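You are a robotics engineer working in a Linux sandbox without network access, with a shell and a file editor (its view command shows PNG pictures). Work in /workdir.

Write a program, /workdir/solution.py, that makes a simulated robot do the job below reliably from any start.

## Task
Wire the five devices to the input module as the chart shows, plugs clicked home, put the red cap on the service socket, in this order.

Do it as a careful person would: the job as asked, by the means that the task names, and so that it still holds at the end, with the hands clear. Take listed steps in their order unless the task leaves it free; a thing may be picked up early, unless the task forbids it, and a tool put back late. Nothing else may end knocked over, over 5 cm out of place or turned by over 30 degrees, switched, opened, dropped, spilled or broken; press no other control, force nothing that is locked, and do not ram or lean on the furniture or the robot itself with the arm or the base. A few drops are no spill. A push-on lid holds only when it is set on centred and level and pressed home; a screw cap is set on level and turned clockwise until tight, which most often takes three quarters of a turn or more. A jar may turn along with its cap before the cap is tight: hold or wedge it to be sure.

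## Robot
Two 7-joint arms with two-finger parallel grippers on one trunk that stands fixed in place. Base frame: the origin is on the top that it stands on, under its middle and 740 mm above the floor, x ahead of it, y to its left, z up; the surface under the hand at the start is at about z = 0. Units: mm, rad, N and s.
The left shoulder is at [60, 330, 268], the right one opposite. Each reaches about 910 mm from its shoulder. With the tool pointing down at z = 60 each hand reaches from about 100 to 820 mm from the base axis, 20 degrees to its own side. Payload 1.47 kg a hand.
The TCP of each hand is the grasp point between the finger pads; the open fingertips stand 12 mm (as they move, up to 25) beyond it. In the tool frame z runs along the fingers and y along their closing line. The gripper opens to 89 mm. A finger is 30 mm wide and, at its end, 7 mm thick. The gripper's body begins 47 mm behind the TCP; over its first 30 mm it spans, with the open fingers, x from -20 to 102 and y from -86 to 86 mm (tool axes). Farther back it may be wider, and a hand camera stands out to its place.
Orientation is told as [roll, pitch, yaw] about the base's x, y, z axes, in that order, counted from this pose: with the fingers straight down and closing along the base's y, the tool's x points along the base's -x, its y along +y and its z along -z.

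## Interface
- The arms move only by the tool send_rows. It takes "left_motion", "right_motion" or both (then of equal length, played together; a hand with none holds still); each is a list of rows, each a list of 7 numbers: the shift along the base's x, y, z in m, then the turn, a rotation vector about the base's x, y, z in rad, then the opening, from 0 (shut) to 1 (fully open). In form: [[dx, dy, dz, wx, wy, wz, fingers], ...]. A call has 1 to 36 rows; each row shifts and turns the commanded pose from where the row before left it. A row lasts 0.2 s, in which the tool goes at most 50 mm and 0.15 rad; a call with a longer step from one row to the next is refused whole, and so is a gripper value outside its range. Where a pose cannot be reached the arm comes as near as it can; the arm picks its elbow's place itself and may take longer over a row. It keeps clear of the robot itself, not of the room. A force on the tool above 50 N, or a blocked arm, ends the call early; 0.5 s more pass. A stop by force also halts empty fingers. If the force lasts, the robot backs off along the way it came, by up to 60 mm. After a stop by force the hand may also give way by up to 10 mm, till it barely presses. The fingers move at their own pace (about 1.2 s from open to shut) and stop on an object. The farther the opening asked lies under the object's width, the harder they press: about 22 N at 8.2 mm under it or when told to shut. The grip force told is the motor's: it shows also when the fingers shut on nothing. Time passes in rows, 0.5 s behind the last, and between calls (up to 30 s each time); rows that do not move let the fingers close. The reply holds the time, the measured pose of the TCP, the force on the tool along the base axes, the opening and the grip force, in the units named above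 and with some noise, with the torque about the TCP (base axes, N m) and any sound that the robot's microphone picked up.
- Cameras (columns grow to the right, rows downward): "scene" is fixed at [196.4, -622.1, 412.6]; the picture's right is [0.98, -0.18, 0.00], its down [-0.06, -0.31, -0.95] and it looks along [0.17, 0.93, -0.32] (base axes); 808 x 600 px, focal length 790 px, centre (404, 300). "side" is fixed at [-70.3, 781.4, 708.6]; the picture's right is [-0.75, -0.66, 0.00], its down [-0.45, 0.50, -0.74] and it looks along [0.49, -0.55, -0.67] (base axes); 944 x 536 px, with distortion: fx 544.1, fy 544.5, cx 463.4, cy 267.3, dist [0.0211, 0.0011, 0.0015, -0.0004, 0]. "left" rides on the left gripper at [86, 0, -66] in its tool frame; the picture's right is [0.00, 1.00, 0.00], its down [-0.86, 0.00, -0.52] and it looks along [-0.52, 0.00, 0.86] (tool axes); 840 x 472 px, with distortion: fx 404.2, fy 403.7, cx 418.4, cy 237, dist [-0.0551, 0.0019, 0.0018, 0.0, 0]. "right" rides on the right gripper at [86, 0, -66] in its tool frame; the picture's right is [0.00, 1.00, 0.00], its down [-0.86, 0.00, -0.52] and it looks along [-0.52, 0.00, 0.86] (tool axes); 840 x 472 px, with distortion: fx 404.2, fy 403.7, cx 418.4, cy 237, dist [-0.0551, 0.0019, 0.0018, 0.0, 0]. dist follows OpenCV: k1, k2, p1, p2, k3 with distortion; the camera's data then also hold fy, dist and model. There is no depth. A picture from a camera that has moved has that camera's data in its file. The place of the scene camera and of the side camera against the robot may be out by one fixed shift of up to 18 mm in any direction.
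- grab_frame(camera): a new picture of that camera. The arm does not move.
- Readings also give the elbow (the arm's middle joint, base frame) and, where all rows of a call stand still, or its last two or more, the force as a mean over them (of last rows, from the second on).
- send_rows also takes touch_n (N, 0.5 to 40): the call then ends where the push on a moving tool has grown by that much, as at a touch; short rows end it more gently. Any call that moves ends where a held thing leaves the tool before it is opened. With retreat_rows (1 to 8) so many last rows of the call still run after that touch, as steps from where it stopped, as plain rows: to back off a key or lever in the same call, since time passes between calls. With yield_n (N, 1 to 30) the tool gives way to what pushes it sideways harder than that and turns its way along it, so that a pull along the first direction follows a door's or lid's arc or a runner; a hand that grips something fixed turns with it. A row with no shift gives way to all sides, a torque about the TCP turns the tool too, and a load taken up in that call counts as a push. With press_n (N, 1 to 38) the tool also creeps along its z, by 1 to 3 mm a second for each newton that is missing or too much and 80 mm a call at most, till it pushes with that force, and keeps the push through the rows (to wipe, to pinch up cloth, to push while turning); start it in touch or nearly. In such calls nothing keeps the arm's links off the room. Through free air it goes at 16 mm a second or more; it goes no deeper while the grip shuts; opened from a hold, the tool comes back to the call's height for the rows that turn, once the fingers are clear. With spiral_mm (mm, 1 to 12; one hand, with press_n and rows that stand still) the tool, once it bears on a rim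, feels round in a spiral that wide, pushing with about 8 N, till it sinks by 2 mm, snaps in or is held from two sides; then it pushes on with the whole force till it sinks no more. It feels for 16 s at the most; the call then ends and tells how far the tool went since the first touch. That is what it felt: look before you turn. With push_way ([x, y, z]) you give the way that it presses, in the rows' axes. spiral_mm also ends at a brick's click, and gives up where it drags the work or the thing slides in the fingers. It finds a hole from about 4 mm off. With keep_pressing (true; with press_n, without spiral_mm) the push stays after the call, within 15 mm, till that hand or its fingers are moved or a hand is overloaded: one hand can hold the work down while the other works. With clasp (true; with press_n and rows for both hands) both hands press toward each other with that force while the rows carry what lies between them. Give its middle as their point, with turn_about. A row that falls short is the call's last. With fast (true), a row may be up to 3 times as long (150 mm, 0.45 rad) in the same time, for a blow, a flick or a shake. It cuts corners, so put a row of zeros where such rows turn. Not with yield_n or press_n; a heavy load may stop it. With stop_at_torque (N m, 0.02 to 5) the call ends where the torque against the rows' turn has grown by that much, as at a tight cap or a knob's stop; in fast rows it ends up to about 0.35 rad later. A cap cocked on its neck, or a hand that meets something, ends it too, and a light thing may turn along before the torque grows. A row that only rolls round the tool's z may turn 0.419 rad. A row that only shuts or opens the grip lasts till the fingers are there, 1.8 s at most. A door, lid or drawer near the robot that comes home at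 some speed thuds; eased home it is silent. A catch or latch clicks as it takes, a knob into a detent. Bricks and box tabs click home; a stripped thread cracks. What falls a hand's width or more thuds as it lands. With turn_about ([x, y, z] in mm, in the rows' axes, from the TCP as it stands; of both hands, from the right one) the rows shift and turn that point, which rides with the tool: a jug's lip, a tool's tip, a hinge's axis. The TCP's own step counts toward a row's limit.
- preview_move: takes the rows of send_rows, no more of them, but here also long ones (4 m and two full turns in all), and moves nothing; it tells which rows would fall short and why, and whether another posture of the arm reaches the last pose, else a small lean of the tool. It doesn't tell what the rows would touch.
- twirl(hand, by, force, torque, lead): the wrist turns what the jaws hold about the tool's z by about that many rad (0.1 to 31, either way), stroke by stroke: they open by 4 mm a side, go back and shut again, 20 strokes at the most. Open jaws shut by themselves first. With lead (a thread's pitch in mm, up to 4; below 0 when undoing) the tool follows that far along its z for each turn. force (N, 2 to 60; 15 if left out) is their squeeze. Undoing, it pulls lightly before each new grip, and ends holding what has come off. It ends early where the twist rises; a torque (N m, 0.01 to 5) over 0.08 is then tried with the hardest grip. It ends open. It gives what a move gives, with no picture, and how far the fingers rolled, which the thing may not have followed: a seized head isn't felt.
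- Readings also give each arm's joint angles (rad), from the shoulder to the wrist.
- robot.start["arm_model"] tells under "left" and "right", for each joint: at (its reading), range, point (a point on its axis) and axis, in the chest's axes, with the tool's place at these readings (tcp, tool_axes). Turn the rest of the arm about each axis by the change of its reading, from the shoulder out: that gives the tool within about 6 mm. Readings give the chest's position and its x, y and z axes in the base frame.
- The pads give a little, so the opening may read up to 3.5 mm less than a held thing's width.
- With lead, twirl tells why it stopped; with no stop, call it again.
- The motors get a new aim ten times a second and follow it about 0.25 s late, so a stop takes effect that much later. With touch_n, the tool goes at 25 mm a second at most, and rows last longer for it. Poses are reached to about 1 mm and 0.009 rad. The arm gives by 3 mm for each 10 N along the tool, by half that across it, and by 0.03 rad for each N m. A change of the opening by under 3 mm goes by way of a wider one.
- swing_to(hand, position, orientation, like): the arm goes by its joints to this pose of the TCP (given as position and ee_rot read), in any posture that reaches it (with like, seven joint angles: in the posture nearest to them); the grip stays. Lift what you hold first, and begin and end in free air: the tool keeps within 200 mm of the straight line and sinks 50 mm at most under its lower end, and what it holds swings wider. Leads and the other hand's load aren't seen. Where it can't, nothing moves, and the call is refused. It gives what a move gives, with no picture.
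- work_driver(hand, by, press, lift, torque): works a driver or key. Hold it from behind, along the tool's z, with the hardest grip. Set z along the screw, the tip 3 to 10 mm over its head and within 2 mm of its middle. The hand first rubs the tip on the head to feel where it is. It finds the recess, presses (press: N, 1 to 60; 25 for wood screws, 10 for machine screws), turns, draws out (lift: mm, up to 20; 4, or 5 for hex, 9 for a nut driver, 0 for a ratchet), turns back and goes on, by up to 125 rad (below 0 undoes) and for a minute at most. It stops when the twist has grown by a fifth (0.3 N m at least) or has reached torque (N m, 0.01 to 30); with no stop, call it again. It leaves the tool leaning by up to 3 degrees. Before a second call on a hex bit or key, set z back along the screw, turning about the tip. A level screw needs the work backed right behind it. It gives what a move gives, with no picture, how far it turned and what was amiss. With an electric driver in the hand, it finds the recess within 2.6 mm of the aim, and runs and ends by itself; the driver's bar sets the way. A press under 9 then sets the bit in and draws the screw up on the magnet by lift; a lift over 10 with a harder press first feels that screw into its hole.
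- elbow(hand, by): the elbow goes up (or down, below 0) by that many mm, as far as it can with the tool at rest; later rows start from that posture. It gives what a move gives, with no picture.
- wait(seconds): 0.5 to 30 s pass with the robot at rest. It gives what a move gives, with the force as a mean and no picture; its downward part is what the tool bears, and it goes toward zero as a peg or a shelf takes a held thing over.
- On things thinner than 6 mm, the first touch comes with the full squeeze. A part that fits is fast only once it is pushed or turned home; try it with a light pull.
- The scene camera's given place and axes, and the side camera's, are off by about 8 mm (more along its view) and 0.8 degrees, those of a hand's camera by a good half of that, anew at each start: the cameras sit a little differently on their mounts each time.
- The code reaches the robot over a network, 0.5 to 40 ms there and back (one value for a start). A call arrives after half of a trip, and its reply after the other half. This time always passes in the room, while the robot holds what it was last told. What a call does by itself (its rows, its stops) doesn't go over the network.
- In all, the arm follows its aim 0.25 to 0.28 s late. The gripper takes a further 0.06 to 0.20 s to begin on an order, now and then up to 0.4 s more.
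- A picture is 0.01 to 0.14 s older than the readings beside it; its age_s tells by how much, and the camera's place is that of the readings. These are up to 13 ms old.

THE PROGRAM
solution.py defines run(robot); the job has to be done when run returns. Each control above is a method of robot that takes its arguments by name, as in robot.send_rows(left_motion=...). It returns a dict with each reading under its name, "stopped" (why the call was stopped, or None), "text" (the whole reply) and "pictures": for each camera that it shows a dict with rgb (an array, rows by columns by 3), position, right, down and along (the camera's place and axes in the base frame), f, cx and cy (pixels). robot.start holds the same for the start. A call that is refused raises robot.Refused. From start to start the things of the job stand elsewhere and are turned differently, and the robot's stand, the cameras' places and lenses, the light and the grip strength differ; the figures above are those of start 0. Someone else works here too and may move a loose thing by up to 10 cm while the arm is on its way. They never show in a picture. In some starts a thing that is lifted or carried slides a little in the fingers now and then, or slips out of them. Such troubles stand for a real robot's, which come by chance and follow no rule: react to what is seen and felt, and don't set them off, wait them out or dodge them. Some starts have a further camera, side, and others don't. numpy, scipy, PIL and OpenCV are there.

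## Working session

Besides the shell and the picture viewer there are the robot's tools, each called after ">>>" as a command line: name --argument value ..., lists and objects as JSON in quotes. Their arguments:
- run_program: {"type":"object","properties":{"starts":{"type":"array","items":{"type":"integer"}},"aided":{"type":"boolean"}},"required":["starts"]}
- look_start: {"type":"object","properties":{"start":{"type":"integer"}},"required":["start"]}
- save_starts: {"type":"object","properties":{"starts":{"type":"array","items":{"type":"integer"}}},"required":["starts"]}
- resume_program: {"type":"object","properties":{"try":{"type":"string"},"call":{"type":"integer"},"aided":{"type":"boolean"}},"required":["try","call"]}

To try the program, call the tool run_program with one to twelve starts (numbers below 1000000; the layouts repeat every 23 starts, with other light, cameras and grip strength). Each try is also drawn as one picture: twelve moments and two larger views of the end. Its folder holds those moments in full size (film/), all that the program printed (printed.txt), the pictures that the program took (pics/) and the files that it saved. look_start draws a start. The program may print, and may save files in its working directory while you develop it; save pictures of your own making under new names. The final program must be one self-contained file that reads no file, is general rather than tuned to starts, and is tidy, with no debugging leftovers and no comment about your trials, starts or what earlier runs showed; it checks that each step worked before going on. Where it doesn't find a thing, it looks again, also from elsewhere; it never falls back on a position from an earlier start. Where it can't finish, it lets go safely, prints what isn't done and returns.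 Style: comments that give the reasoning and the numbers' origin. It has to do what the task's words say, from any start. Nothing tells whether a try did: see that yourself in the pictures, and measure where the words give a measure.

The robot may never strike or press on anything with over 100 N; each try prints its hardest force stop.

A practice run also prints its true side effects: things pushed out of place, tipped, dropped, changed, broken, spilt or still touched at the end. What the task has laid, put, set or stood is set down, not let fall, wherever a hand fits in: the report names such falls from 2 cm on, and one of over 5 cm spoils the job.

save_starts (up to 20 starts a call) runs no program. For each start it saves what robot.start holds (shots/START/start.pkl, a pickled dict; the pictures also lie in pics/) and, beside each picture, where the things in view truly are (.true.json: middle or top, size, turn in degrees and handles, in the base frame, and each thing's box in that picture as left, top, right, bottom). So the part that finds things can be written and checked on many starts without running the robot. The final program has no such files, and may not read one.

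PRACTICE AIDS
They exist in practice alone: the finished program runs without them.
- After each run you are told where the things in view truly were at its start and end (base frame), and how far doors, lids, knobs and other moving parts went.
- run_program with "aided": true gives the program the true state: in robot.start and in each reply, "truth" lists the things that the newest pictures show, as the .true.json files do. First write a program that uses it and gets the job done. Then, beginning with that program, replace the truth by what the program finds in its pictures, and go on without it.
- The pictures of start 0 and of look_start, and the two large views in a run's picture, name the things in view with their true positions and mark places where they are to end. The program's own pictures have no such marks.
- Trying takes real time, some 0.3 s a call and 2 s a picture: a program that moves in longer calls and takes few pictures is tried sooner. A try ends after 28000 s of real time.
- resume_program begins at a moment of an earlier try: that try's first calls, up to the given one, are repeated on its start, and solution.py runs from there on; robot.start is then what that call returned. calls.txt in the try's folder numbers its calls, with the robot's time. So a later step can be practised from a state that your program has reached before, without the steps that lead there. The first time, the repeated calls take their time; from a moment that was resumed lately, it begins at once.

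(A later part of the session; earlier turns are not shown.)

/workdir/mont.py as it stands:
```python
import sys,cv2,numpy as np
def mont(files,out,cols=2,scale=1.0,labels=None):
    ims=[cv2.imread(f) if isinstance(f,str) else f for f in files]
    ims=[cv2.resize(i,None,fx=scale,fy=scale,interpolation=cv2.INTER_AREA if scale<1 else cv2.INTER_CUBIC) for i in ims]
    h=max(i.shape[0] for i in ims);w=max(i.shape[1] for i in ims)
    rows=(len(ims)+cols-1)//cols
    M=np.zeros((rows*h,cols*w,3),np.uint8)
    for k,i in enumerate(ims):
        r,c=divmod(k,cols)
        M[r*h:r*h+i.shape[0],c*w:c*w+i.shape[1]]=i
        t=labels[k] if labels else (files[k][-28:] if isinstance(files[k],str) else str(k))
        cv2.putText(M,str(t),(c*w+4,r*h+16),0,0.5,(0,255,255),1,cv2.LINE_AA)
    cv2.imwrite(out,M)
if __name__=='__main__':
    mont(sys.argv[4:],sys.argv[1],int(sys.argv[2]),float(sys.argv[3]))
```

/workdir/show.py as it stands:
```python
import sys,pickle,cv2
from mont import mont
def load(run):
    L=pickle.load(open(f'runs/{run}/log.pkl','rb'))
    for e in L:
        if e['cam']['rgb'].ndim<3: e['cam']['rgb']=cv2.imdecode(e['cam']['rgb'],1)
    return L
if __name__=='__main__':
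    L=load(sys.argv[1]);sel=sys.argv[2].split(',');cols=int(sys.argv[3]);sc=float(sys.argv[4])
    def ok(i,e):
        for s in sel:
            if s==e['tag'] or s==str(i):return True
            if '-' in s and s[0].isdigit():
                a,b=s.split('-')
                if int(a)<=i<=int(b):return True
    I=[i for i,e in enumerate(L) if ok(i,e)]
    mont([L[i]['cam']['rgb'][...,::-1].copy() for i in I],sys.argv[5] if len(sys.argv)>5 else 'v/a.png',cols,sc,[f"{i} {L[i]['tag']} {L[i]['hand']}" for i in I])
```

>>> run_program --starts '[1007,1011,1012,1013,1014,1015,1016,1017]' --aided true

```text
start 1007: the program ran to its end; ended at 1270 s after 740 calls; force stops 0; side effects: none; picture: runs/037_start1007/film.png
truly, at the start (base frame, mm): yellow lead middle [166.0, 164.0, 3.0]; yellow plug middle [241.0, 264.0, 8.0], turned -58.0 degrees; yellow plug middle [288.0, 189.0, 8.0], turned -58.0 degrees; orange lead middle [212.0, -48.0, 3.0]; orange plug middle [319.0, 17.0, 8.0], turned -79.0 degrees; orange plug middle [335.0, -70.0, 8.0], turned -79.0 degrees; purple lead middle [182.0, 6.0, 4.0]; purple plug middle [296.0, 58.0, 8.0], turned -87.0 degrees; purple plug middle [301.0, -29.0, 8.0], turned -86.0 degrees; black lead middle [211.0, -148.0, 3.0]; black plug middle [331.0, -114.0, 8.0], turned -95.0 degrees; black plug middle [323.0, -202.0, 8.0], turned -95.0 degrees; blue lead middle [261.0, -312.0, 3.0]; blue plug middle [373.0, -257.0, 8.0], turned -84.0 degrees; blue plug middle [382.0, -344.0, 8.0], turned -84.0 degrees; service socket middle [452.0, 0.0, 90.0], turned -90.0 degrees
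truly, at the end (base frame, mm): yellow lead middle [305.0, 193.0, 25.0]; yellow plug middle [412.0, 290.0, 46.0], turned -88.0 degrees; yellow plug middle [412.0, 100.0, 46.0], turned -90.0 degrees; orange lead middle [313.0, -69.0, 26.0]; orange plug middle [412.0, 50.0, 45.0], turned -90.0 degrees; orange plug middle [412.0, -190.0, 45.0], turned -90.0 degrees; purple lead middle [305.0, 99.0, 29.0]; purple plug middle [412.0, 200.0, 45.0], turned -90.0 degrees; purple plug middle [412.0, 0.0, 46.0], turned -90.0 degrees; black lead middle [310.0, -160.0, 23.0]; black plug middle [412.0, -50.0, 45.0], turned -89.0 degrees; black plug middle [412.0, -270.0, 46.0], turned -90.0 degrees; blue lead middle [314.0, -226.0, 29.0]; blue plug middle [412.0, -100.0, 45.0], turned -90.0 degrees; blue plug middle [412.0, -350.0, 46.0], turned -90.0 degrees; service socket middle [452.0, 0.0, 90.0], turned -90.0 degrees
Setback: stopped in row 7 (right hand): the held thing left the tool; the commanded pose is now the measured o
Setback: TEST DROP at [ -84. -426.   85.].
Setback: TEST DROP at [ -86. -283.   85.].
Setback: TEST DROP at [ -85. -425.   84.].
Setback: TEST DROP at [ -85. -396.   85.].
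Setback: stopped in row 9 (right hand): the held thing left the tool; the commanded pose is now the measured o
All ten plugs are home and the cap is on.
cpu 341 MB 400 min 41

start 1011: the program ran to its end; ended at 1821 s after 1155 calls; force stops 0; side effects: fm service/cap tipped; picture: runs/037_start1011/film.png
truly, at the start (base frame, mm): yellow lead middle [232.0, 305.0, 3.0]; yellow plug middle [317.0, 398.0, 8.0], turned -63.0 degrees; yellow plug middle [356.0, 319.0, 8.0], turned -63.0 degrees; orange lead middle [248.0, 63.0, 4.0]; orange plug middle [365.0, 108.0, 8.0], turned -90.0 degrees; orange plug middle [365.0, 20.0, 8.0], turned -90.0 degrees; purple lead middle [220.0, 90.0, 3.0]; purple plug middle [329.0, 152.0, 8.0], turned -81.0 degrees; purple plug middle [343.0, 65.0, 8.0], turned -81.0 degrees; black lead middle [238.0, -70.0, 3.0]; black plug middle [352.0, -17.0, 8.0], turned -86.0 degrees; black plug middle [358.0, -105.0, 8.0], turned -86.0 degrees; blue lead middle [204.0, -202.0, 3.0]; blue plug middle [317.0, -147.0, 8.0], turned -85.0 degrees; blue plug middle [325.0, -235.0, 8.0], turned -85.0 degrees; service socket middle [452.0, 100.0, 90.0], turned -90.0 degrees
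truly, at the end (base frame, mm): yellow lead middle [305.0, 294.0, 24.0]; yellow plug middle [412.0, 390.0, 46.0], turned -90.0 degrees; yellow plug middle [412.0, 200.0, 46.0], turned -90.0 degrees; orange lead middle [312.0, 31.0, 24.0]; orange plug middle [413.0, 150.0, 45.0], turned -90.0 degrees; orange plug middle [412.0, -90.0, 44.0], turned -91.0 degrees; purple lead middle [307.0, 202.0, 25.0]; purple plug middle [412.0, 300.0, 45.0], turned -90.0 degrees; purple plug middle [412.0, 100.0, 46.0], turned -90.0 degrees; black lead middle [312.0, -65.0, 24.0]; black plug middle [412.0, 50.0, 46.0], turned -90.0 degrees; black plug middle [412.0, -170.0, 46.0], turned -91.0 degrees; blue lead middle [315.0, -127.0, 24.0]; blue plug middle [412.0, -1.0, 45.0], turned -89.0 degrees; blue plug middle [412.0, -250.0, 46.0], turned -91.0 degrees; service socket middle [452.0, 100.0, 90.0], turned -90.0 degrees
Setback: TEST DROP at [-84. -60.  87.].
Setback: something is in the fingers' way to the cap.
Setback: TEST DROP at [-86. -57.  86.].
Setback: the cap is no longer where it was.
Setback: the cap is nowhere to be seen.
Setback: the cap is nowhere to be seen.
Setback: the cap is nowhere to be seen.
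Setback: the cap is nowhere to be seen.
Setback: the cap is nowhere to be seen.
Setback: the cap is nowhere to be seen.
Setback: the cap is nowhere to be seen.
Setback: the cap is nowhere to be seen.
Setback: the cap is nowhere to be seen.
Setback: the cap is nowhere to be seen.
Setback: the cap is nowhere to be seen.
Setback: the cap is nowhere to be seen.
Setback: the cap is nowhere to be seen.
Setback: the cap is nowhere to be seen.
Setback: the cap is nowhere to be seen.
Setback: the cap is nowhere to be seen.
Not done: the cap on the service socket.
cpu 500 MB 529 min 59

start 1012: the program ran to its end; ended at 1114 s after 587 calls; force stops 1, the hardest at 50 N; side effects: none; picture: runs/037_start1012/film.png
truly, at the start (base frame, mm): yellow lead middle [182.0, 536.0, 3.0]; yellow plug middle [306.0, 546.0, 8.0], turned -106.0 degrees; yellow plug middle [282.0, 461.0, 8.0], turned -106.0 degrees; orange lead middle [260.0, 315.0, 4.0]; orange plug middle [380.0, 350.0, 8.0], turned -89.0 degrees; orange plug middle [373.0, 271.0, 8.0], turned -93.0 degrees; purple lead middle [260.0, 340.0, 3.0]; purple plug middle [362.0, 401.0, 8.0], turned -80.0 degrees; purple plug middle [389.0, 316.0, 8.0], turned -85.0 degrees; black lead middle [155.0, 177.0, 3.0]; black plug middle [272.0, 222.0, 8.0], turned -90.0 degrees; black plug middle [272.0, 134.0, 8.0], turned -90.0 degrees; blue lead middle [248.0, -7.0, 3.0]; blue plug middle [372.0, 5.0, 8.0], turned -105.0 degrees; blue plug middle [349.0, -80.0, 8.0], turned -105.0 degrees; service socket middle [452.0, 250.0, 90.0], turned -90.0 degrees
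truly, at the end (base frame, mm): yellow lead middle [305.0, 445.0, 25.0]; yellow plug middle [412.0, 540.0, 46.0], turned -90.0 degrees; yellow plug middle [412.0, 350.0, 46.0], turned -90.0 degrees; orange lead middle [312.0, 180.0, 30.0]; orange plug middle [412.0, 300.0, 46.0], turned -89.0 degrees; orange plug middle [412.0, 60.0, 46.0], turned -90.0 degrees; purple lead middle [307.0, 350.0, 24.0]; purple plug middle [412.0, 450.0, 46.0], turned -90.0 degrees; purple plug middle [412.0, 250.0, 45.0], turned -90.0 degrees; black lead middle [310.0, 91.0, 24.0]; black plug middle [412.0, 200.0, 45.0], turned -90.0 degrees; black plug middle [412.0, -20.0, 46.0], turned -91.0 degrees; blue lead middle [315.0, 25.0, 28.0]; blue plug middle [412.0, 150.0, 46.0], turned -90.0 degrees; blue plug middle [412.0, -100.0, 46.0], turned -90.0 degrees; service socket middle [452.0, 250.0, 90.0], turned -90.0 degrees
Setback: stopped in row 1 (left hand): the force on the tool passed its limit at 50 N (the readings are from a
Setback: TEST DROP at [ -88. -113.   88.].
Setback: TEST DROP at [ -88. -120.   85.].
Setback: TEST DROP at [ -82. -384.   88.].
Setback: TEST DROP at [ -85. -257.   85.].
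All ten plugs are home and the cap is on.
cpu 291 MB 389 min 35

start 1013: the program ran to its end; ended at 1137 s after 661 calls; force stops 0; side effects: fm service/cap tipped; picture: runs/037_start1013/film.png
truly, at the start (base frame, mm): yellow lead middle [241.0, 303.0, 3.0]; yellow plug middle [337.0, 384.0, 8.0], turned -71.0 degrees; yellow plug middle [366.0, 301.0, 8.0], turned -71.0 degrees; orange lead middle [236.0, 200.0, 6.0]; orange plug middle [363.0, 212.0, 8.0], turned -98.0 degrees; orange plug middle [337.0, 139.0, 8.0], turned -107.0 degrees; purple lead middle [247.0, 193.0, 3.0]; purple plug middle [351.0, 253.0, 8.0], turned -81.0 degrees; purple plug middle [375.0, 167.0, 8.0], turned -86.0 degrees; black lead middle [201.0, 77.0, 3.0]; black plug middle [325.0, 59.0, 8.0], turned -117.0 degrees; black plug middle [283.0, -15.0, 8.0], turned -121.0 degrees; blue lead middle [242.0, -196.0, 3.0]; blue plug middle [358.0, -150.0, 8.0], turned -89.0 degrees; blue plug middle [360.0, -238.0, 8.0], turned -89.0 degrees; service socket middle [452.0, 100.0, 90.0], turned -90.0 degrees
truly, at the end (base frame, mm): yellow lead middle [305.0, 294.0, 24.0]; yellow plug middle [412.0, 390.0, 45.0], turned -90.0 degrees; yellow plug middle [412.0, 200.0, 45.0], turned -90.0 degrees; orange lead middle [313.0, 30.0, 28.0]; orange plug middle [412.0, 150.0, 45.0], turned -90.0 degrees; orange plug middle [412.0, -90.0, 46.0], turned -90.0 degrees; purple lead middle [307.0, 201.0, 23.0]; purple plug middle [412.0, 300.0, 46.0], turned -90.0 degrees; purple plug middle [412.0, 100.0, 45.0], turned -90.0 degrees; black lead middle [310.0, -61.0, 25.0]; black plug middle [412.0, 50.0, 46.0], turned -89.0 degrees; black plug middle [412.0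, -170.0, 46.0], turned -89.0 degrees; blue lead middle [316.0, -126.0, 25.0]; blue plug middle [412.0, 0.0, 46.0], turned -90.0 degrees; blue plug middle [412.0, -250.0, 46.0], turned -90.0 degrees; service socket middle [452.0, 100.0, 90.0], turned -90.0 degrees
Setback: TEST DROP at [-83.   1.  85.].
Setback: the cap is no longer where it was.
Setback: the cap is no longer where it was.
Setback: the cap is no longer where it was.
Setback: the cap is no longer where it was.
Setback: the cap is no longer where it was.
Setback: the cap is no longer where it was.
Setback: the cap is no longer where it was.
Setback: the cap is no longer where it was.
Setback: the cap is no longer where it was.
Setback: the cap is no longer where it was.
Setback: the cap is no longer where it was.
Setback: the cap is no longer where it was.
Setback: the cap is no longer where it was.
Setback: the cap is no longer where it was.
Setback: the cap is no longer where it was.
Setback: the cap is no longer where it was.
Setback: the cap is no longer where it was.
Setback: the cap is no longer where it was.
Setback: the cap is no longer where it was.
Not done: the cap on the service socket.
cpu 340 MB 440 min 39

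start 1014: the program ran to its end; ended at 2350 s after 1421 calls; force stops 0; side effects: fm service/cap tipped; picture: runs/037_start1014/film.png
truly, at the start (base frame, mm): yellow lead middle [257.0, 429.0, 3.0]; yellow plug middle [382.0, 425.0, 8.0], turned -113.0 degrees; yellow plug middle [348.0, 344.0, 8.0], turned -113.0 degrees; orange lead middle [237.0, 157.0, 4.0]; orange plug middle [358.0, 193.0, 8.0], turned -89.0 degrees; orange plug middle [350.0, 111.0, 8.0], turned -96.0 degrees; purple lead middle [259.0, 191.0, 3.0]; purple plug middle [371.0, 240.0, 8.0], turned -95.0 degrees; purple plug middle [380.0, 150.0, 8.0], turned -86.0 degrees; black lead middle [177.0, -30.0, 3.0]; black plug middle [298.0, 1.0, 8.0], turned -96.0 degrees; black plug middle [289.0, -86.0, 8.0], turned -96.0 degrees; blue lead middle [185.0, -176.0, 3.0]; blue plug middle [309.0, -178.0, 8.0], turned -112.0 degrees; blue plug middle [277.0, -259.0, 8.0], turned -111.0 degrees; service socket middle [452.0, 100.0, 90.0], turned -90.0 degrees
truly, at the end (base frame, mm): yellow lead middle [306.0, 293.0, 24.0]; yellow plug middle [412.0, 390.0, 46.0], turned -90.0 degrees; yellow plug middle [412.0, 199.0, 46.0], turned -89.0 degrees; orange lead middle [311.0, 35.0, 28.0]; orange plug middle [412.0, 150.0, 45.0], turned -89.0 degrees; orange plug middle [412.0, -89.0, 44.0], turned -93.0 degrees; purple lead middle [309.0, 196.0, 26.0]; purple plug middle [412.0, 300.0, 45.0], turned -90.0 degrees; purple plug middle [412.0, 100.0, 45.0], turned -90.0 degrees; black lead middle [309.0, -62.0, 22.0]; black plug middle [412.0, 49.0, 44.0], turned -88.0 degrees; black plug middle [412.0, -171.0, 45.0], turned -88.0 degrees; blue lead middle [316.0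, -126.0, 25.0]; blue plug middle [412.0, 0.0, 45.0], turned -90.0 degrees; blue plug middle [412.0, -250.0, 45.0], turned -90.0 degrees; service socket middle [452.0, 100.0, 90.0], turned -90.0 degrees
Setback: TEST DROP at [ -86. -113.   86.].
Setback: TEST DROP at [-85. -48.  87.].
The plug in X5 is not quite home.
The plug in PORTE is not quite home.
The plug in VOYANT is not quite home.
The plug in X3 is not quite home.
The plug in CAPTEUR is not quite home.
The plug in X2 is not quite home.
Setback: TEST DROP at [-85. -59.  83.].
Setback: stopped in row 1 (right hand): the held thing left the tool; the commanded pose is now the measured o
Setback: the cap is nowhere to be seen.
Setback: the cap is nowhere to be seen.
Setback: the cap is nowhere to be seen.
Setback: the cap is nowhere to be seen.
Setback: the cap is nowhere to be seen.
Setback: the cap is nowhere to be seen.
Setback: the cap is nowhere to be seen.
Setback: the cap is nowhere to be seen.
Setback: the cap is nowhere to be seen.
Setback: the cap is nowhere to be seen.
Setback: the cap is nowhere to be seen.
Setback: the cap is nowhere to be seen.
Setback: the cap is nowhere to be seen.
Setback: the cap is nowhere to be seen.
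Setback: the cap is nowhere to be seen.
Setback: the cap is nowhere to be seen.
Not done: the cap on the service socket.
cpu 660 MB 555 min 71

start 1015: the program ran to its end; ended at 1759 s after 1045 calls; force stops 2, the hardest at 53 N; side effects: none; picture: runs/037_start1015/film.png
truly, at the start (base frame, mm): yellow lead middle [253.0, 343.0, 3.0]; yellow plug middle [363.0, 402.0, 8.0], turned -83.0 degrees; yellow plug middle [374.0, 314.0, 8.0], turned -83.0 degrees; orange lead middle [251.0, 28.0, 3.0]; orange plug middle [342.0, 114.0, 8.0], turned -67.0 degrees; orange plug middle [376.0, 33.0, 8.0], turned -67.0 degrees; purple lead middle [229.0, 242.0, 3.0]; purple plug middle [352.0, 265.0, 8.0], turned -100.0 degrees; purple plug middle [336.0, 178.0, 8.0], turned -100.0 degrees; black lead middle [229.0, -83.0, 3.0]; black plug middle [338.0, -21.0, 8.0], turned -81.0 degrees; black plug middle [351.0, -108.0, 8.0], turned -81.0 degrees; blue lead middle [176.0, -126.0, 5.0]; blue plug middle [296.0, -161.0, 8.0], turned -128.0 degrees; blue plug middle [243.0, -231.0, 8.0], turned -127.0 degrees; service socket middle [452.0, 100.0, 90.0], turned -90.0 degrees
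truly, at the end (base frame, mm): yellow lead middle [305.0, 294.0, 25.0]; yellow plug middle [413.0, 390.0, 46.0], turned -89.0 degrees; yellow plug middle [412.0, 200.0, 46.0], turned -91.0 degrees; orange lead middle [313.0, 31.0, 22.0]; orange plug middle [413.0, 150.0, 45.0], turned -90.0 degrees; orange plug middle [412.0, -90.0, 44.0], turned -91.0 degrees; purple lead middle [307.0, 200.0, 24.0]; purple plug middle [412.0, 300.0, 46.0], turned -90.0 degrees; purple plug middle [412.0, 100.0, 46.0], turned -90.0 degrees; black lead middle [312.0, -68.0, 26.0]; black plug middle [412.0, 50.0, 46.0], turned -90.0 degrees; black plug middle [412.0, -170.0, 45.0], turned -90.0 degrees; blue lead middle [335.0, -93.0, 32.0]; blue plug middle [412.0, -1.0, 44.0], turned -88.0 degrees; blue plug middle [412.0, -249.0, 44.0], turned -92.0 degrees; service socket middle [452.0, 100.0, 90.0], turned -90.0 degrees
Setback: TEST DROP at [ -85. -169.   85.].
Setback: stopped in row 1 (right hand): the force on the tool passed its limit at 50 N (the readings are from 
The plug in CAMERA is not quite home.
The plug in X4 is not quite home.
Setback: TEST DROP at [ -83. -113.   85.].
The plug in CAMERA is not quite home.
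The plug in X4 is not quite home.
Setback: the plug does not go into X4.
The plug in X5 is not quite home.
The plug in PORTE is not quite home.
Setback: the fingers missed the cap.
Setback: TEST DROP at [ -84. -312.   85.].
Setback: TEST DROP at [ -86. -285.   85.].
All ten plugs are home and the cap is on.
cpu 459 MB 441 min 51

start 1016: the program ran to its end; ended at 1957 s after 1179 calls; force stops 0; side effects: none; picture: runs/037_start1016/film.png
truly, at the start (base frame, mm): yellow lead middle [259.0, 285.0, 3.0]; yellow plug middle [373.0, 335.0, 8.0], turned -87.0 degrees; yellow plug middle [378.0, 247.0, 8.0], turned -87.0 degrees; orange lead middle [225.0, -5.0, 4.0]; orange plug middle [346.0, 19.0, 8.0], turned -99.0 degrees; orange plug middle [334.0, -70.0, 8.0], turned -100.0 degrees; purple lead middle [254.0, 29.0, 3.0]; purple plug middle [371.0, 71.0, 8.0], turned -91.0 degrees; purple plug middle [371.0, -18.0, 8.0], turned -92.0 degrees; black lead middle [198.0, -119.0, 3.0]; black plug middle [323.0, -116.0, 8.0], turned -109.0 degrees; black plug middle [294.0, -199.0, 8.0], turned -109.0 degrees; blue lead middle [241.0, -307.0, 3.0]; blue plug middle [359.0, -268.0, 8.0], turned -92.0 degrees; blue plug middle [356.0, -356.0, 8.0], turned -92.0 degrees; service socket middle [452.0, 0.0, 90.0], turned -90.0 degrees
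truly, at the end (base frame, mm): yellow lead middle [305.0, 195.0, 25.0]; yellow plug middle [412.0, 290.0, 46.0], turned -90.0 degrees; yellow plug middle [412.0, 100.0, 46.0], turned -90.0 degrees; orange lead middle [313.0, -70.0, 26.0]; orange plug middle [412.0, 50.0, 46.0], turned -89.0 degrees; orange plug middle [412.0, -190.0, 46.0], turned -90.0 degrees; purple lead middle [307.0, 101.0, 24.0]; purple plug middle [412.0, 200.0, 46.0], turned -90.0 degrees; purple plug middle [412.0, 0.0, 46.0], turned -91.0 degrees; black lead middle [317.0, -165.0, 30.0]; black plug middle [412.0, -51.0, 45.0], turned -87.0 degrees; black plug middle [411.0, -269.0, 45.0], turned -93.0 degrees; blue lead middle [316.0, -228.0, 26.0]; blue plug middle [412.0, -100.0, 46.0], turned -89.0 degrees; blue plug middle [412.0, -350.0, 46.0], turned -90.0 degrees; service socket middle [452.0, 0.0, 90.0], turned -90.0 degrees
Setback: TEST DROP at [ -86. -282.   86.].
Setback: the right hand would come too near its shoulder.
Setback: the right hand would come too near its shoulder.
Setback: something is in the fingers' way to the cap.
Setback: the right hand would come too near its shoulder.
Setback: TEST DROP at [ -84. -310.   84.].
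Setback: TEST DROP at [ -85. -178.   85.].
Setback: the fingers missed the cap.
Setback: the fingers missed the cap.
Setback: TEST DROP at [ -85. -380.   85.].
All ten plugs are home and the cap is on.
cpu 548 MB 435 min 57

start 1017: the program ran to its end; ended at 1877 s after 1121 calls; force stops 0; side effects: none; picture: runs/037_start1017/film.png
truly, at the start (base frame, mm): yellow lead middle [218.0, 411.0, 3.0]; yellow plug middle [342.0, 401.0, 8.0], turned -115.0 degrees; yellow plug middle [305.0, 322.0, 8.0], turned -115.0 degrees; orange lead middle [242.0, 26.0, 3.0]; orange plug middle [339.0, 106.0, 8.0], turned -71.0 degrees; orange plug middle [367.0, 22.0, 8.0], turned -71.0 degrees; purple lead middle [230.0, 250.0, 3.0]; purple plug middle [353.0, 273.0, 8.0], turned -100.0 degrees; purple plug middle [337.0, 186.0, 8.0], turned -100.0 degrees; black lead middle [252.0, -92.0, 3.0]; black plug middle [364.0, -36.0, 8.0], turned -84.0 degrees; black plug middle [373.0, -124.0, 8.0], turned -84.0 degrees; blue lead middle [165.0, -203.0, 3.0]; blue plug middle [282.0, -162.0, 8.0], turned -91.0 degrees; blue plug middle [281.0, -250.0, 8.0], turned -91.0 degrees; service socket middle [452.0, 100.0, 90.0], turned -90.0 degrees
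truly, at the end (base frame, mm): yellow lead middle [305.0, 294.0, 24.0]; yellow plug middle [412.0, 390.0, 45.0], turned -90.0 degrees; yellow plug middle [412.0, 200.0, 46.0], turned -89.0 degrees; orange lead middle [314.0, 29.0, 18.0]; orange plug middle [412.0, 149.0, 44.0], turned -89.0 degrees; orange plug middle [412.0, -89.0, 44.0], turned -92.0 degrees; purple lead middle [307.0, 201.0, 27.0]; purple plug middle [412.0, 301.0, 46.0], turned -92.0 degrees; purple plug middle [412.0, 100.0, 45.0], turned -91.0 degrees; black lead middle [310.0, -63.0, 23.0]; black plug middle [412.0, 49.0, 45.0], turned -87.0 degrees; black plug middle [412.0, -171.0, 45.0], turned -87.0 degrees; blue lead middle [319.0, -113.0, 29.0]; blue plug middle [412.0, 0.0, 44.0], turned -90.0 degrees; blue plug middle [412.0, -251.0, 45.0], turned -88.0 degrees; service socket middle [452.0, 100.0, 90.0], turned -90.0 degrees
Setback: something is in the fingers' way to the black plug.
Setback: something is in the fingers' way to the black plug.
Setback: something is in the fingers' way to the black plug.
Setback: something is in the fingers' way to the black plug.
The plug in X5 is not quite home.
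The plug in VOYANT is not quite home.
Setback: no way to take the plug for CAMERA.
The plug in VOYANT is not quite home.
The plug in X4 is not quite home.
The plug in PORTE is not quite home.
Setback: TEST DROP at [ -86. -115.   87.].
Setback: TEST DROP at [-88.   1.  88.].
The plug in PORTE is not quite home.
The plug in X3 is not quite home.
The plug in CAPTEUR is not quite home.
Setback: the cap is no longer where it was.
Setback: TEST DROP at [ -83. -229.   84.].
Setback: TEST DROP at [ -84. -428.   85.].
All ten plugs are home and the cap is on.
cpu 490 MB 448 min 55
```

```bash
cd /workdir; for s in 1011 1013 1014; do echo "== $s"; grep -n -A14 "TEST DROP" runs/037_start$s/sum.txt | cut -c1-170 | head -60; done
```

```text
== 1011
18:Setback: TEST DROP at [-84. -60.  87.].
19-stock 0 [] (-103,-155,9 h-81 p-0 s0.58)
20-   BY ENDS
21-596s #80 ri cap (-103,-154,9 h-82 p-0 s0.75) t-0 h8 cost 7.3
22-   cap left (-103,-154,9 h-82 p-0 s0.75) t0 h8
23-Setback: something is in the fingers' way to the cap.
24-   BY ENDS
25-622s #84 ri cap (-96,-143,9 h21 p0 s0.86) t-0 h-69 cost 9.3
26-   cap left (-20,-440,8 h90 p0 s0.00) t0 h0
27-   BY ENDS
28-659s #88 ri cap (-20,-441,9 h91 p0 s0.88) t-0 h1 cost 0.1
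29-   cap left (-50,-425,8 h90 p0 s0.00) t-12 h-0
30-694s #92 ri cap (-45,-430,9 h88 p0 s0.89) t12 h-92 cost 2.6
31-   cap left (-80,-425,8 h0 p90 s0.00) t-45 h-1
32-725s #95 ri cap (-75,-424,9 h0 p90 s0.87) t-0 h-75 cost 1.8
33:Setback: TEST DROP at [-86. -57.  86.].
34-stock 0 [] (-109,-116,9 h-180 p-90 s0.79)
35-781s #104 ri cap (-109,-116,9 h-180 p-90 s0.90) t10 h-45 cost 1.8
36-   cap left (-110,-460,8 h180 p0 s0.00) t-44 h-0
37-Setback: the cap is no longer where it was.
38-stock 0 [] None
39-stock 0 [] None
40-stock 0 [] None
41-Setback: the cap is nowhere to be seen.
42-stock 0 [] None
43-stock 0 [] None
44-stock 0 [] None
45-Setback: the cap is nowhere to be seen.
46-stock 0 [] None
47-stock 0 [] None
== 1013
15:Setback: TEST DROP at [-83.   1.  85.].
16-stock 0 [] (-20,-47,8 h-180 p-90 s0.95)
17-Setback: the cap is no longer where it was.
18-stock 0 [] (-20,-47,8 h-180 p-90 s0.97)
19-Setback: the cap is no longer where it was.
20-stock 0 [] (-20,-48,8 h-180 p-90 s0.95)
21-Setback: the cap is no longer where it was.
22-stock 0 [] (-20,-48,8 h-180 p-90 s0.95)
23-Setback: the cap is no longer where it was.
24-stock 0 [] (-20,-48,8 h-180 p-90 s0.95)
25-Setback: the cap is no longer where it was.
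26-stock 0 [] (-20,-47,8 h-180 p-90 s0.93)
27-Setback: the cap is no longer where it was.
28-stock 0 [] (-20,-48,8 h-180 p-90 s0.95)
29-Setback: the cap is no longer where it was.
== 1014
19:Setback: TEST DROP at [ -86. -113.   86.].
20-stock 0 [] (-48,-95,10 h-180 p-90 s0.67)
21-625s #81 ri cap (-46,-95,8 h0 p90 s0.80) t-0 h-0 cost 24.5
22:Setback: TEST DROP at [-85. -48.  87.].
23-The plug in X5 is not quite home.
24-stock 1 [('blu', -100, {'bla': 154})] (-79,14,9 h100 p0 s0.55)
25-681s #91 ri cap (-79,14,8 h178 p-0 s0.76) t-0 h-2 cost 6.4
26-    701.5 start ['heard: pop, pop']
27-   cap left (-20,-440,8 h180 p0 s0.00) t-0 h0
28-The plug in PORTE is not quite home.
29-The plug in VOYANT is not quite home.
30-The plug in X3 is not quite home.
31-The plug in CAPTEUR is not quite home.
32-stock 5 [('ora', -191, {'blu': 86, 'pur': 90}), ('blu', -351, {'pur': 128}), ('blu', -101, {'bla': 164, 'pur': 108})] (-12,-439,9 h-174 p-0 s0.76)
33-778s #106 li purple CAPTEUR (-133,-135,18 h85 p-12 s0.99)  
34-   cost 6.2 gap 25.0 (17,-0,12 h180 p17 s0.00)
35-   lay (-80,200,8 h0 p0 s0.00)
36-817s #109 li purple CAPTEUR (-80,198,9 h11 p-5 s0.98)  
--
60:Setback: TEST DROP at [-85. -59.  83.].
61-stock 0 [] (-128,-109,9 h-177 p-0 s0.60)
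62-1320s #177 ri cap (-128,-110,9 h10 p0 s0.80) t-0 h10 cost 6.9
63-Setback: stopped in row 1 (right hand): the held thing left the tool; the commanded pose is now the measured one.
64-stock 0 [] None
65-stock 0 [] None
66-stock 0 [] None
67-Setback: the cap is nowhere to be seen.
68-stock 0 [] None
69-stock 0 [] None
70-stock 0 [] None
71-Setback: the cap is nowhere to be seen.
72-stock 0 [] None
73-stock 0 [] None
74-stock 0 [] None
```

```bash
cd /workdir && python3 - <<'EOF'
from show import load
from mont import mont
A=load('037_start1011');B=load('037_start1013');C=load('037_start1014')
ims=[];lab=[]
for n,L,I in (('1011',A,(104,105,106,107)),('1013',B,(76,77,78,79)),('1014',C,(177,178,179,180))):
    for i in I:
        ims.append(L[i]['cam']['rgb'][...,::-1].copy());lab.append(f"{n} {i} {L[i]['tag']} {L[i]['hand']}")
mont(ims,'v/a.png',4,0.58,lab)
EOF
grep -n "TEST DROP" -A32 runs/037_start1013/detail.txt | cut -c1-200 | head -60
```

```text
443:PRINT Setback: TEST DROP at [-83.   1.  85.].
444->> recover 
445-   r 490.1 [-81.9  -2.3 174.7] e [ 0.6 -3.1 -0.3] f [ 0.2  0.  -0.2] o 35.5  
446-   r 493.8 [-101.8 -477.1  330.1] e [-2.1  2.8  0.4] f [-0.5  0.1  0. ] o 35.5  
447-   posture right ('inward',) 493.8 [1.07, -1.1, -0.66, 2.3, -0.59, 1.79, -2.57]
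448->> scan_half 
449-   r 495.5 [-129.9 -350.1  236.3] e [ 0.1 -0.1  1.3] f [-0.1 -0.1  0.1] o 0.2  
450-   pic 66 scan_half
451-   r 497.1 [-129.2 -229.2  236.1] e [0.8 0.8 1.1] f [-0.2  0.2  0.4] o 0.2  
452-   pic 67 scan_half
453-   r 499.4 [-129.3 -110.7  235.7] e [ 0.7 -0.7  0.7] f [1.  0.1 0.1] o 0.2  
454-   pic 68 scan_half
455-   r 502.6 [-101.5 -480.5  327.6] e [-1.8 -0.6 -2.1] f [ 0.  -0.3 -0.6] o 0.2  
456-   posture left ('inward',) 459.5 [1.0, -1.04, -0.65, 2.3, -0.56, 1.75, -2.62]
457->> scan_half 
458-   l 504.3 [-130.   251.7  235.2] e [-0.   1.7  0.2] f [-0.3  0.1  0. ] o 0.0  
459-   pic 69 scan_half
460-   l 505.9 [-129.7  131.5  233.5] e [ 0.3  1.5 -1.5] f [ 0.3  0.5 -1. ] o 0.0  
461-   pic 70 scan_half
462-   l 508.2 [-130.4   14.   236. ] e [-0.4  4.   1. ] f [ 0.1  0.8 -0.1] o 0.0  
463-   pic 71 scan_half
464-   seating CAMERA 0.3038965021064689
465-   seating CAPTEUR -0.020557985851788148
466-   seating PORTE 0.10987883823638649
467-   seating RIDEAU 0.02065381664827191
468-   seating VOYANT 0.18659011879283058
469-   seating X1 -0.07824667152830268
470-   seating X2 0.08877250155966142
471-   seating X3 0.25996489807877815
472-   seating X4 0.12331920914987837
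473-   seating X5 0.33461681487038775
474-   loose {}
475-   fit_cap 1 [-20.2 -47.9   7.7] 90 0.71 moved [-1.2 -3.9 -0. ]
```

View /workdir/v/a.png

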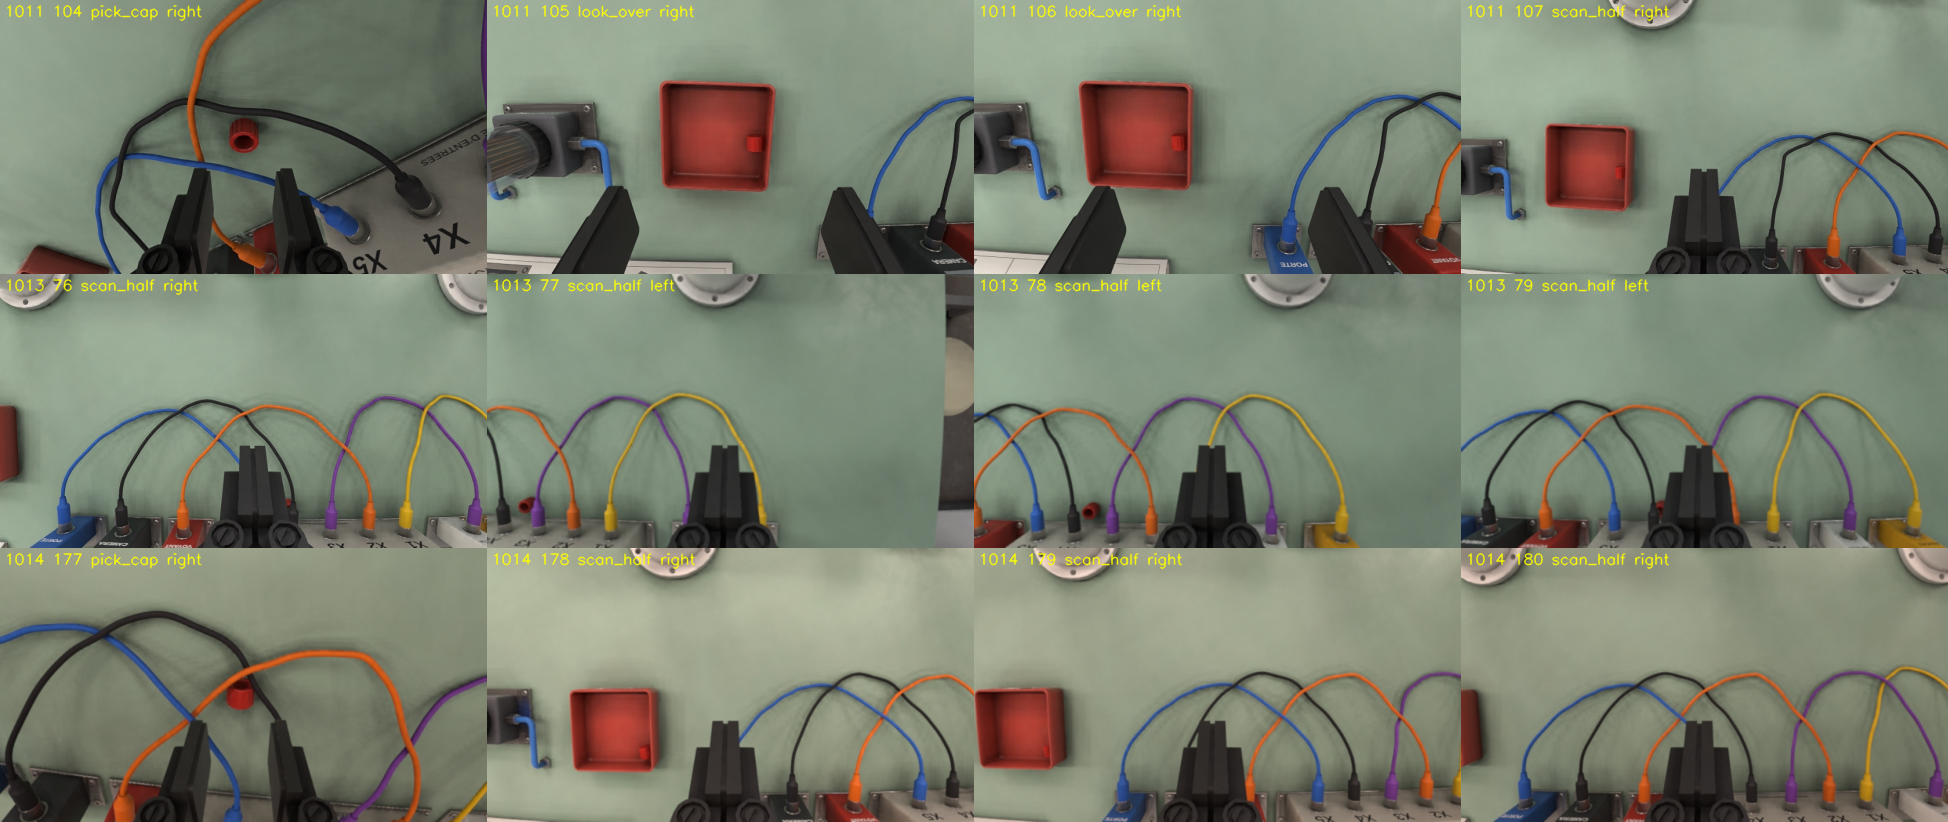

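```bash
cd /workdir && cat runs/037_start1017/sum.txt | cut -c1-170 | head -75; echo; grep -n -B14 -A8 "passed its limit" runs/037_start1012/detail.txt | cut -c1-230 | head -60; grep -n -B8 -A3 "left the tool" runs/037_start1014/detail.txt | cut -c1-200 | head -30
```

```text
stock 10 [] (-58,-366,8 h0 p90 s0.89)
71s #17 ri cap (-59,-365,8 h0 p90 s0.90) t-0 h-30 cost 0.5
   cap left (-20,-425,8 h0 p90 s0.00) t-0 h0
104s #20 ri blue PORTE (-150,-350,8 h-1 p-3 s0.97)  
157s #26 ri orange VOYANT (-63,-78,8 h18 p-3 s0.97)  
197s #30 ri black X4 (-66,-136,7 h6 p-1 s0.92)  
236s #34 li orange X2 (-91,3,9 h37 p-5 s0.98)  bla86
275s #38 li purple X3 (-93,85,7 h-10 p-1 s0.96)  
310s #42 li yellow X1 (-125,221,8 h-25 p-2 s0.97)  
346s #46 li purple CAPTEUR (-76,168,8 h26 p-4 s0.98)  yel96
379s #50 li yellow RIDEAU (-86,291,8 h35 p-1 s0.96)  
413s #54 ri blue X5 (-137,-248,8 h27 p-2 s0.98)  
448s #58 ri black CAMERA (-49,-213,8 h-48 p-3 s0.93)  blu70 ora18
   cost 18.7 gap 20.0 (-3,-0,19 h180 p10 s0.00)
Setback: something is in the fingers' way to the black plug.
467s #61 ri black CAMERA (-49,-213,7 h-48 p-1 s0.94)  blu70 ora16
   cost 17.5 gap 25.0 (16,-0,16 h-180 p25 s0.00)
Setback: something is in the fingers' way to the black plug.
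489s #64 li black CAMERA (-49,-211,8 h-47 p-3 s0.91)  blu68 ora21
   cost 21.0 gap 20.0 (-10,-0,23 h-180 p17 s0.00)
Setback: something is in the fingers' way to the black plug.
508s #67 li black CAMERA (-49,-211,7 h-47 p-1 s0.89)  blu68 ora14
   cost 21.2 gap 20.0 (7,0,20 h-180 p25 s0.00)
Setback: something is in the fingers' way to the black plug.
543s #70 ri black CAMERA (-50,-207,7 h-49 p-0 s0.86)  blu65 ora12
   DRAW worth 26.1 -> (-54,-199,7 h-49 p-0 s0.86) 
573s #72 ri black CAMERA (-49,-191,10 h-44 p-7 s0.66)  blu56
   DRAW worth 21.2 -> (-67,-141,10 h-44 p-7 s0.66) 
The plug in X5 is not quite home.
627s #76 ri blue X5 (-21,-100,47 h-1 p-0 s0.84)  
   cost 4.4 gap 20.0 (-6,-0,18 h180 p10 s0.00)
    643.5 carry_out ['heard: pop']
The plug in VOYANT is not quite home.
693s #86 PRESS VOYANT (-20,-189,45 h-4 p7 s0.77)
   cost 10.1 gap 20.0 (-3,-0,17 h-180 p10 s0.00)
722s #89 ri black CAMERA (-63,-134,8 h-33 p-3 s0.91)  blu31
   cost 2.9 gap 25.0 (-13,-0,28 h180 p27 s0.00)
   lay (-80,-270,8 h0 p0 s0.00)
762s #92 ro black CAMERA (-88,-276,7 h-46 p-0 s0.81)  blu51
Setback: no way to take the plug for CAMERA.
782s #94 ri black CAMERA (-88,-277,7 h-46 p-0 s0.87)  blu54
The plug in VOYANT is not quite home.
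The plug in X4 is not quite home.
stock 2 [('ora', -189, {'blu': 106, 'bla': 138})] (-21,-427,8 h0 p90 s0.90)
870s #110 PRESS X4 (-18,-50,46 h-0 p-0 s0.70)
   cost 1.7 gap 25.0 (-3,-0,17 h-180 p10 s0.00)
899s #113 PRESS VOYANT (-19,-189,45 h-4 p3 s0.78)
   cost 15.6 gap 20.0 (-3,-0,17 h-180 p10 s0.00)
The plug in PORTE is not quite home.
946s #122 PRESS PORTE (-19,-349,45 h-3 p0 s0.75)
   cost 18.0 gap 25.0 (-6,-0,18 h180 p10 s0.00)
989s #131 ri cap (-22,-427,8 h0 p90 s0.92) t-0 h-0 cost 0.3
Setback: TEST DROP at [ -86. -115.   87.].
stock 0 [] (-83,-202,8 h0 p90 s0.88)
1040s #140 li cap (-82,-202,8 h0 p90 s0.91) t-0 h60 cost 1.5
Setback: TEST DROP at [-88.   1.  88.].
stock 0 [] (-77,22,8 h-180 p-90 s0.66)
1093s #149 ri cap (-77,22,8 h-180 p-90 s0.81) t25 h-30 cost 11.3
    1121.9 start ['heard: pop, pop']
   cap left (-20,-440,8 h180 p0 s0.00) t-35 h0
The plug in PORTE is not quite home.
The plug in X3 is not quite home.
The plug in CAPTEUR is not quite home.
stock 3 [] (-12,-438,9 h-179 p-0 s0.86)
1195s #164 li purple CAPTEUR (-190,-277,8 h95 p-2 s0.99)  
1259s #170 ri purple X3 (-109,-99,7 h-27 p-1 s0.78)  bla-10 ora42
   DRAW worth 15.5 -> (-107,8,7 h-27 p-1 s0.78) 
1298s #172 li purple X3 (-103,1,8 h9 p-3 s0.74)  ora-9
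   DRAW worth 17.6 -> (-122,52,8 h9 p-3 s0.74) 
1334s #174 li purple X3 (-120,31,8 h6 p-2 s0.96)  
   cost 2.8 gap 25.0 (-14,-0,20 h180 p10 s0.00)
1367s #178 PRESS PORTE (-19,-351,44 h1 p0 s0.74)
   cost 16.1 gap 25.0 (-6,0,18 h-180 p10 s0.00)
   cap left (-90,-419,7 h-162 p-0 s0.87) t-10 h0
Setback: the cap is no longer where it was.

401-   pic 55 look_over
402-   seating CAPTEUR -0.9130375417554522
403-   seating X2 0.09325127227573285
404-   seating X3 -1.2330986783947295
405-   seating X4 -1.4888386783964926
406-   loose {'yel': '(-123,297,8 h-15 p-2 s0.98) (-147,212,8 h-16 p-1 s0.98)'}
407-   choice ('X1', '(-147,212,8 h-16 p-1 s0.98)', 2)
408->> carry_out 458s #56 lo yellow X1 (-147,212,8 h-16 p-1 s0.98)  
409->> draw_out 
410->> pick 
411-   l 463.0 [-156.1  215.1   73.5] e [-0.4  1.  -4.9] f [ 0.  -0.8  0.7] o 24.8  
412-   pic 56 pick
413-   l 465.3 [-156.2  214.    42.4] e [-0.6 -0.1 -1. ] f [-0.4 -0.1 -0.5] o 24.8 {'touch_n': 4} 
414-   l 468.1 [-156.2  215.4   27.1] e [-0.6  1.3  0.7] f [-0.2  0.6  2.1] o 24.4 {'touch_n': 4} ['stopped in row 10 (left hand): TOUCH']
415:   l 469.2 [-157.1  215.4   26.8] e  f [-0.4  0.7 -0.2] o 15.6  ['stopped in row 1 (left hand): the force on the tool passed its limit at 50 N (the readings are from after the stop)']
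416:PRINT Setback: stopped in row 1 (left hand): the force on the tool passed its limit at 50 N (the readings are from after the stop); the commanded pose is now the measured one.
417->> recover 
418-   l 470.3 [-157.2  215.3   26.8] e  f [0.5 0.4 0. ] o 25.2  
419-   l 471.7 [-173.1  218.4   91.9] e [-0.6  1.6  0.5] f [-0.1 -0.8  0.3] o 25.2  
420-   l 473.6 [-173.1  218.6   91.9] e  f [-0.1 -0.3 -0.2] o 88.7  
421-   choice ('RIDEAU', '(-123,297,8 h-15 p-2 s0.98)', 2)
422->> bring_arm 
423-   l 476.0 [-147.1  267.8  325.6] e [ 1.2 -2.2 -4. ] f [ 0.  -0.1  0.7] o 88.7  
424-   posture left ('outward',) 476.0 [-1.05, -0.68, 0.24, 2.33, 0.15, 1.47, 2.26]
1446-   r 1326.2 [-135.2 -110.8   85.8] e [1.4 0.4 4.5] f [-0.7 -0.2  0.4] o 30.5  
1447-   pic 177 pick_cap
1448-   fit_cap 4 [-127.7 -109.8    8.6] 0 0.75 moved [ 0.1 -0.1 -0.4]
1449-   r 1329.0 [-136.9 -111.6   46.6] e [-0.4 -0.3  0.3] f [ 0.1 -0.7 -0.1] o 30.5 {'touch_n': 4} 
1450-   r 1331.5 [-135.6 -110.7   30.4] e [0.9 0.6 1.1] f [ 2.5 -0.9  2.5] o 31.0 {'touch_n': 4} 
1451-   r 1332.8 [-137.  -110.5   29.8] e  f [0.5 1.7 3. ] o 17.4  
1452-   r 1338.5 [-111.2 -460.5   64.8] e [ 3.5 -0.5  6.4] f [-6.7 -0.5 23.3] o 17.4  
1453->> put_down 
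1454:   r 1339.8 [-112.3 -459.2   48.7] e [2.4 0.8 0.3] f [-0.1  0.6  1.9] o 17.4  ['stopped in row 1 (right hand): the held thing left the tool']
1455:PRINT Setback: stopped in row 1 (right hand): the held thing left the tool; the commanded pose is now the measured one.
1456->> recover 
1457-   r 1340.9 [-112.3 -459.7   48.2] e [-0.  -0.5 -0.5] f [-0.2 -0.4  0.3] o 17.4  
1458->> put_down 
```

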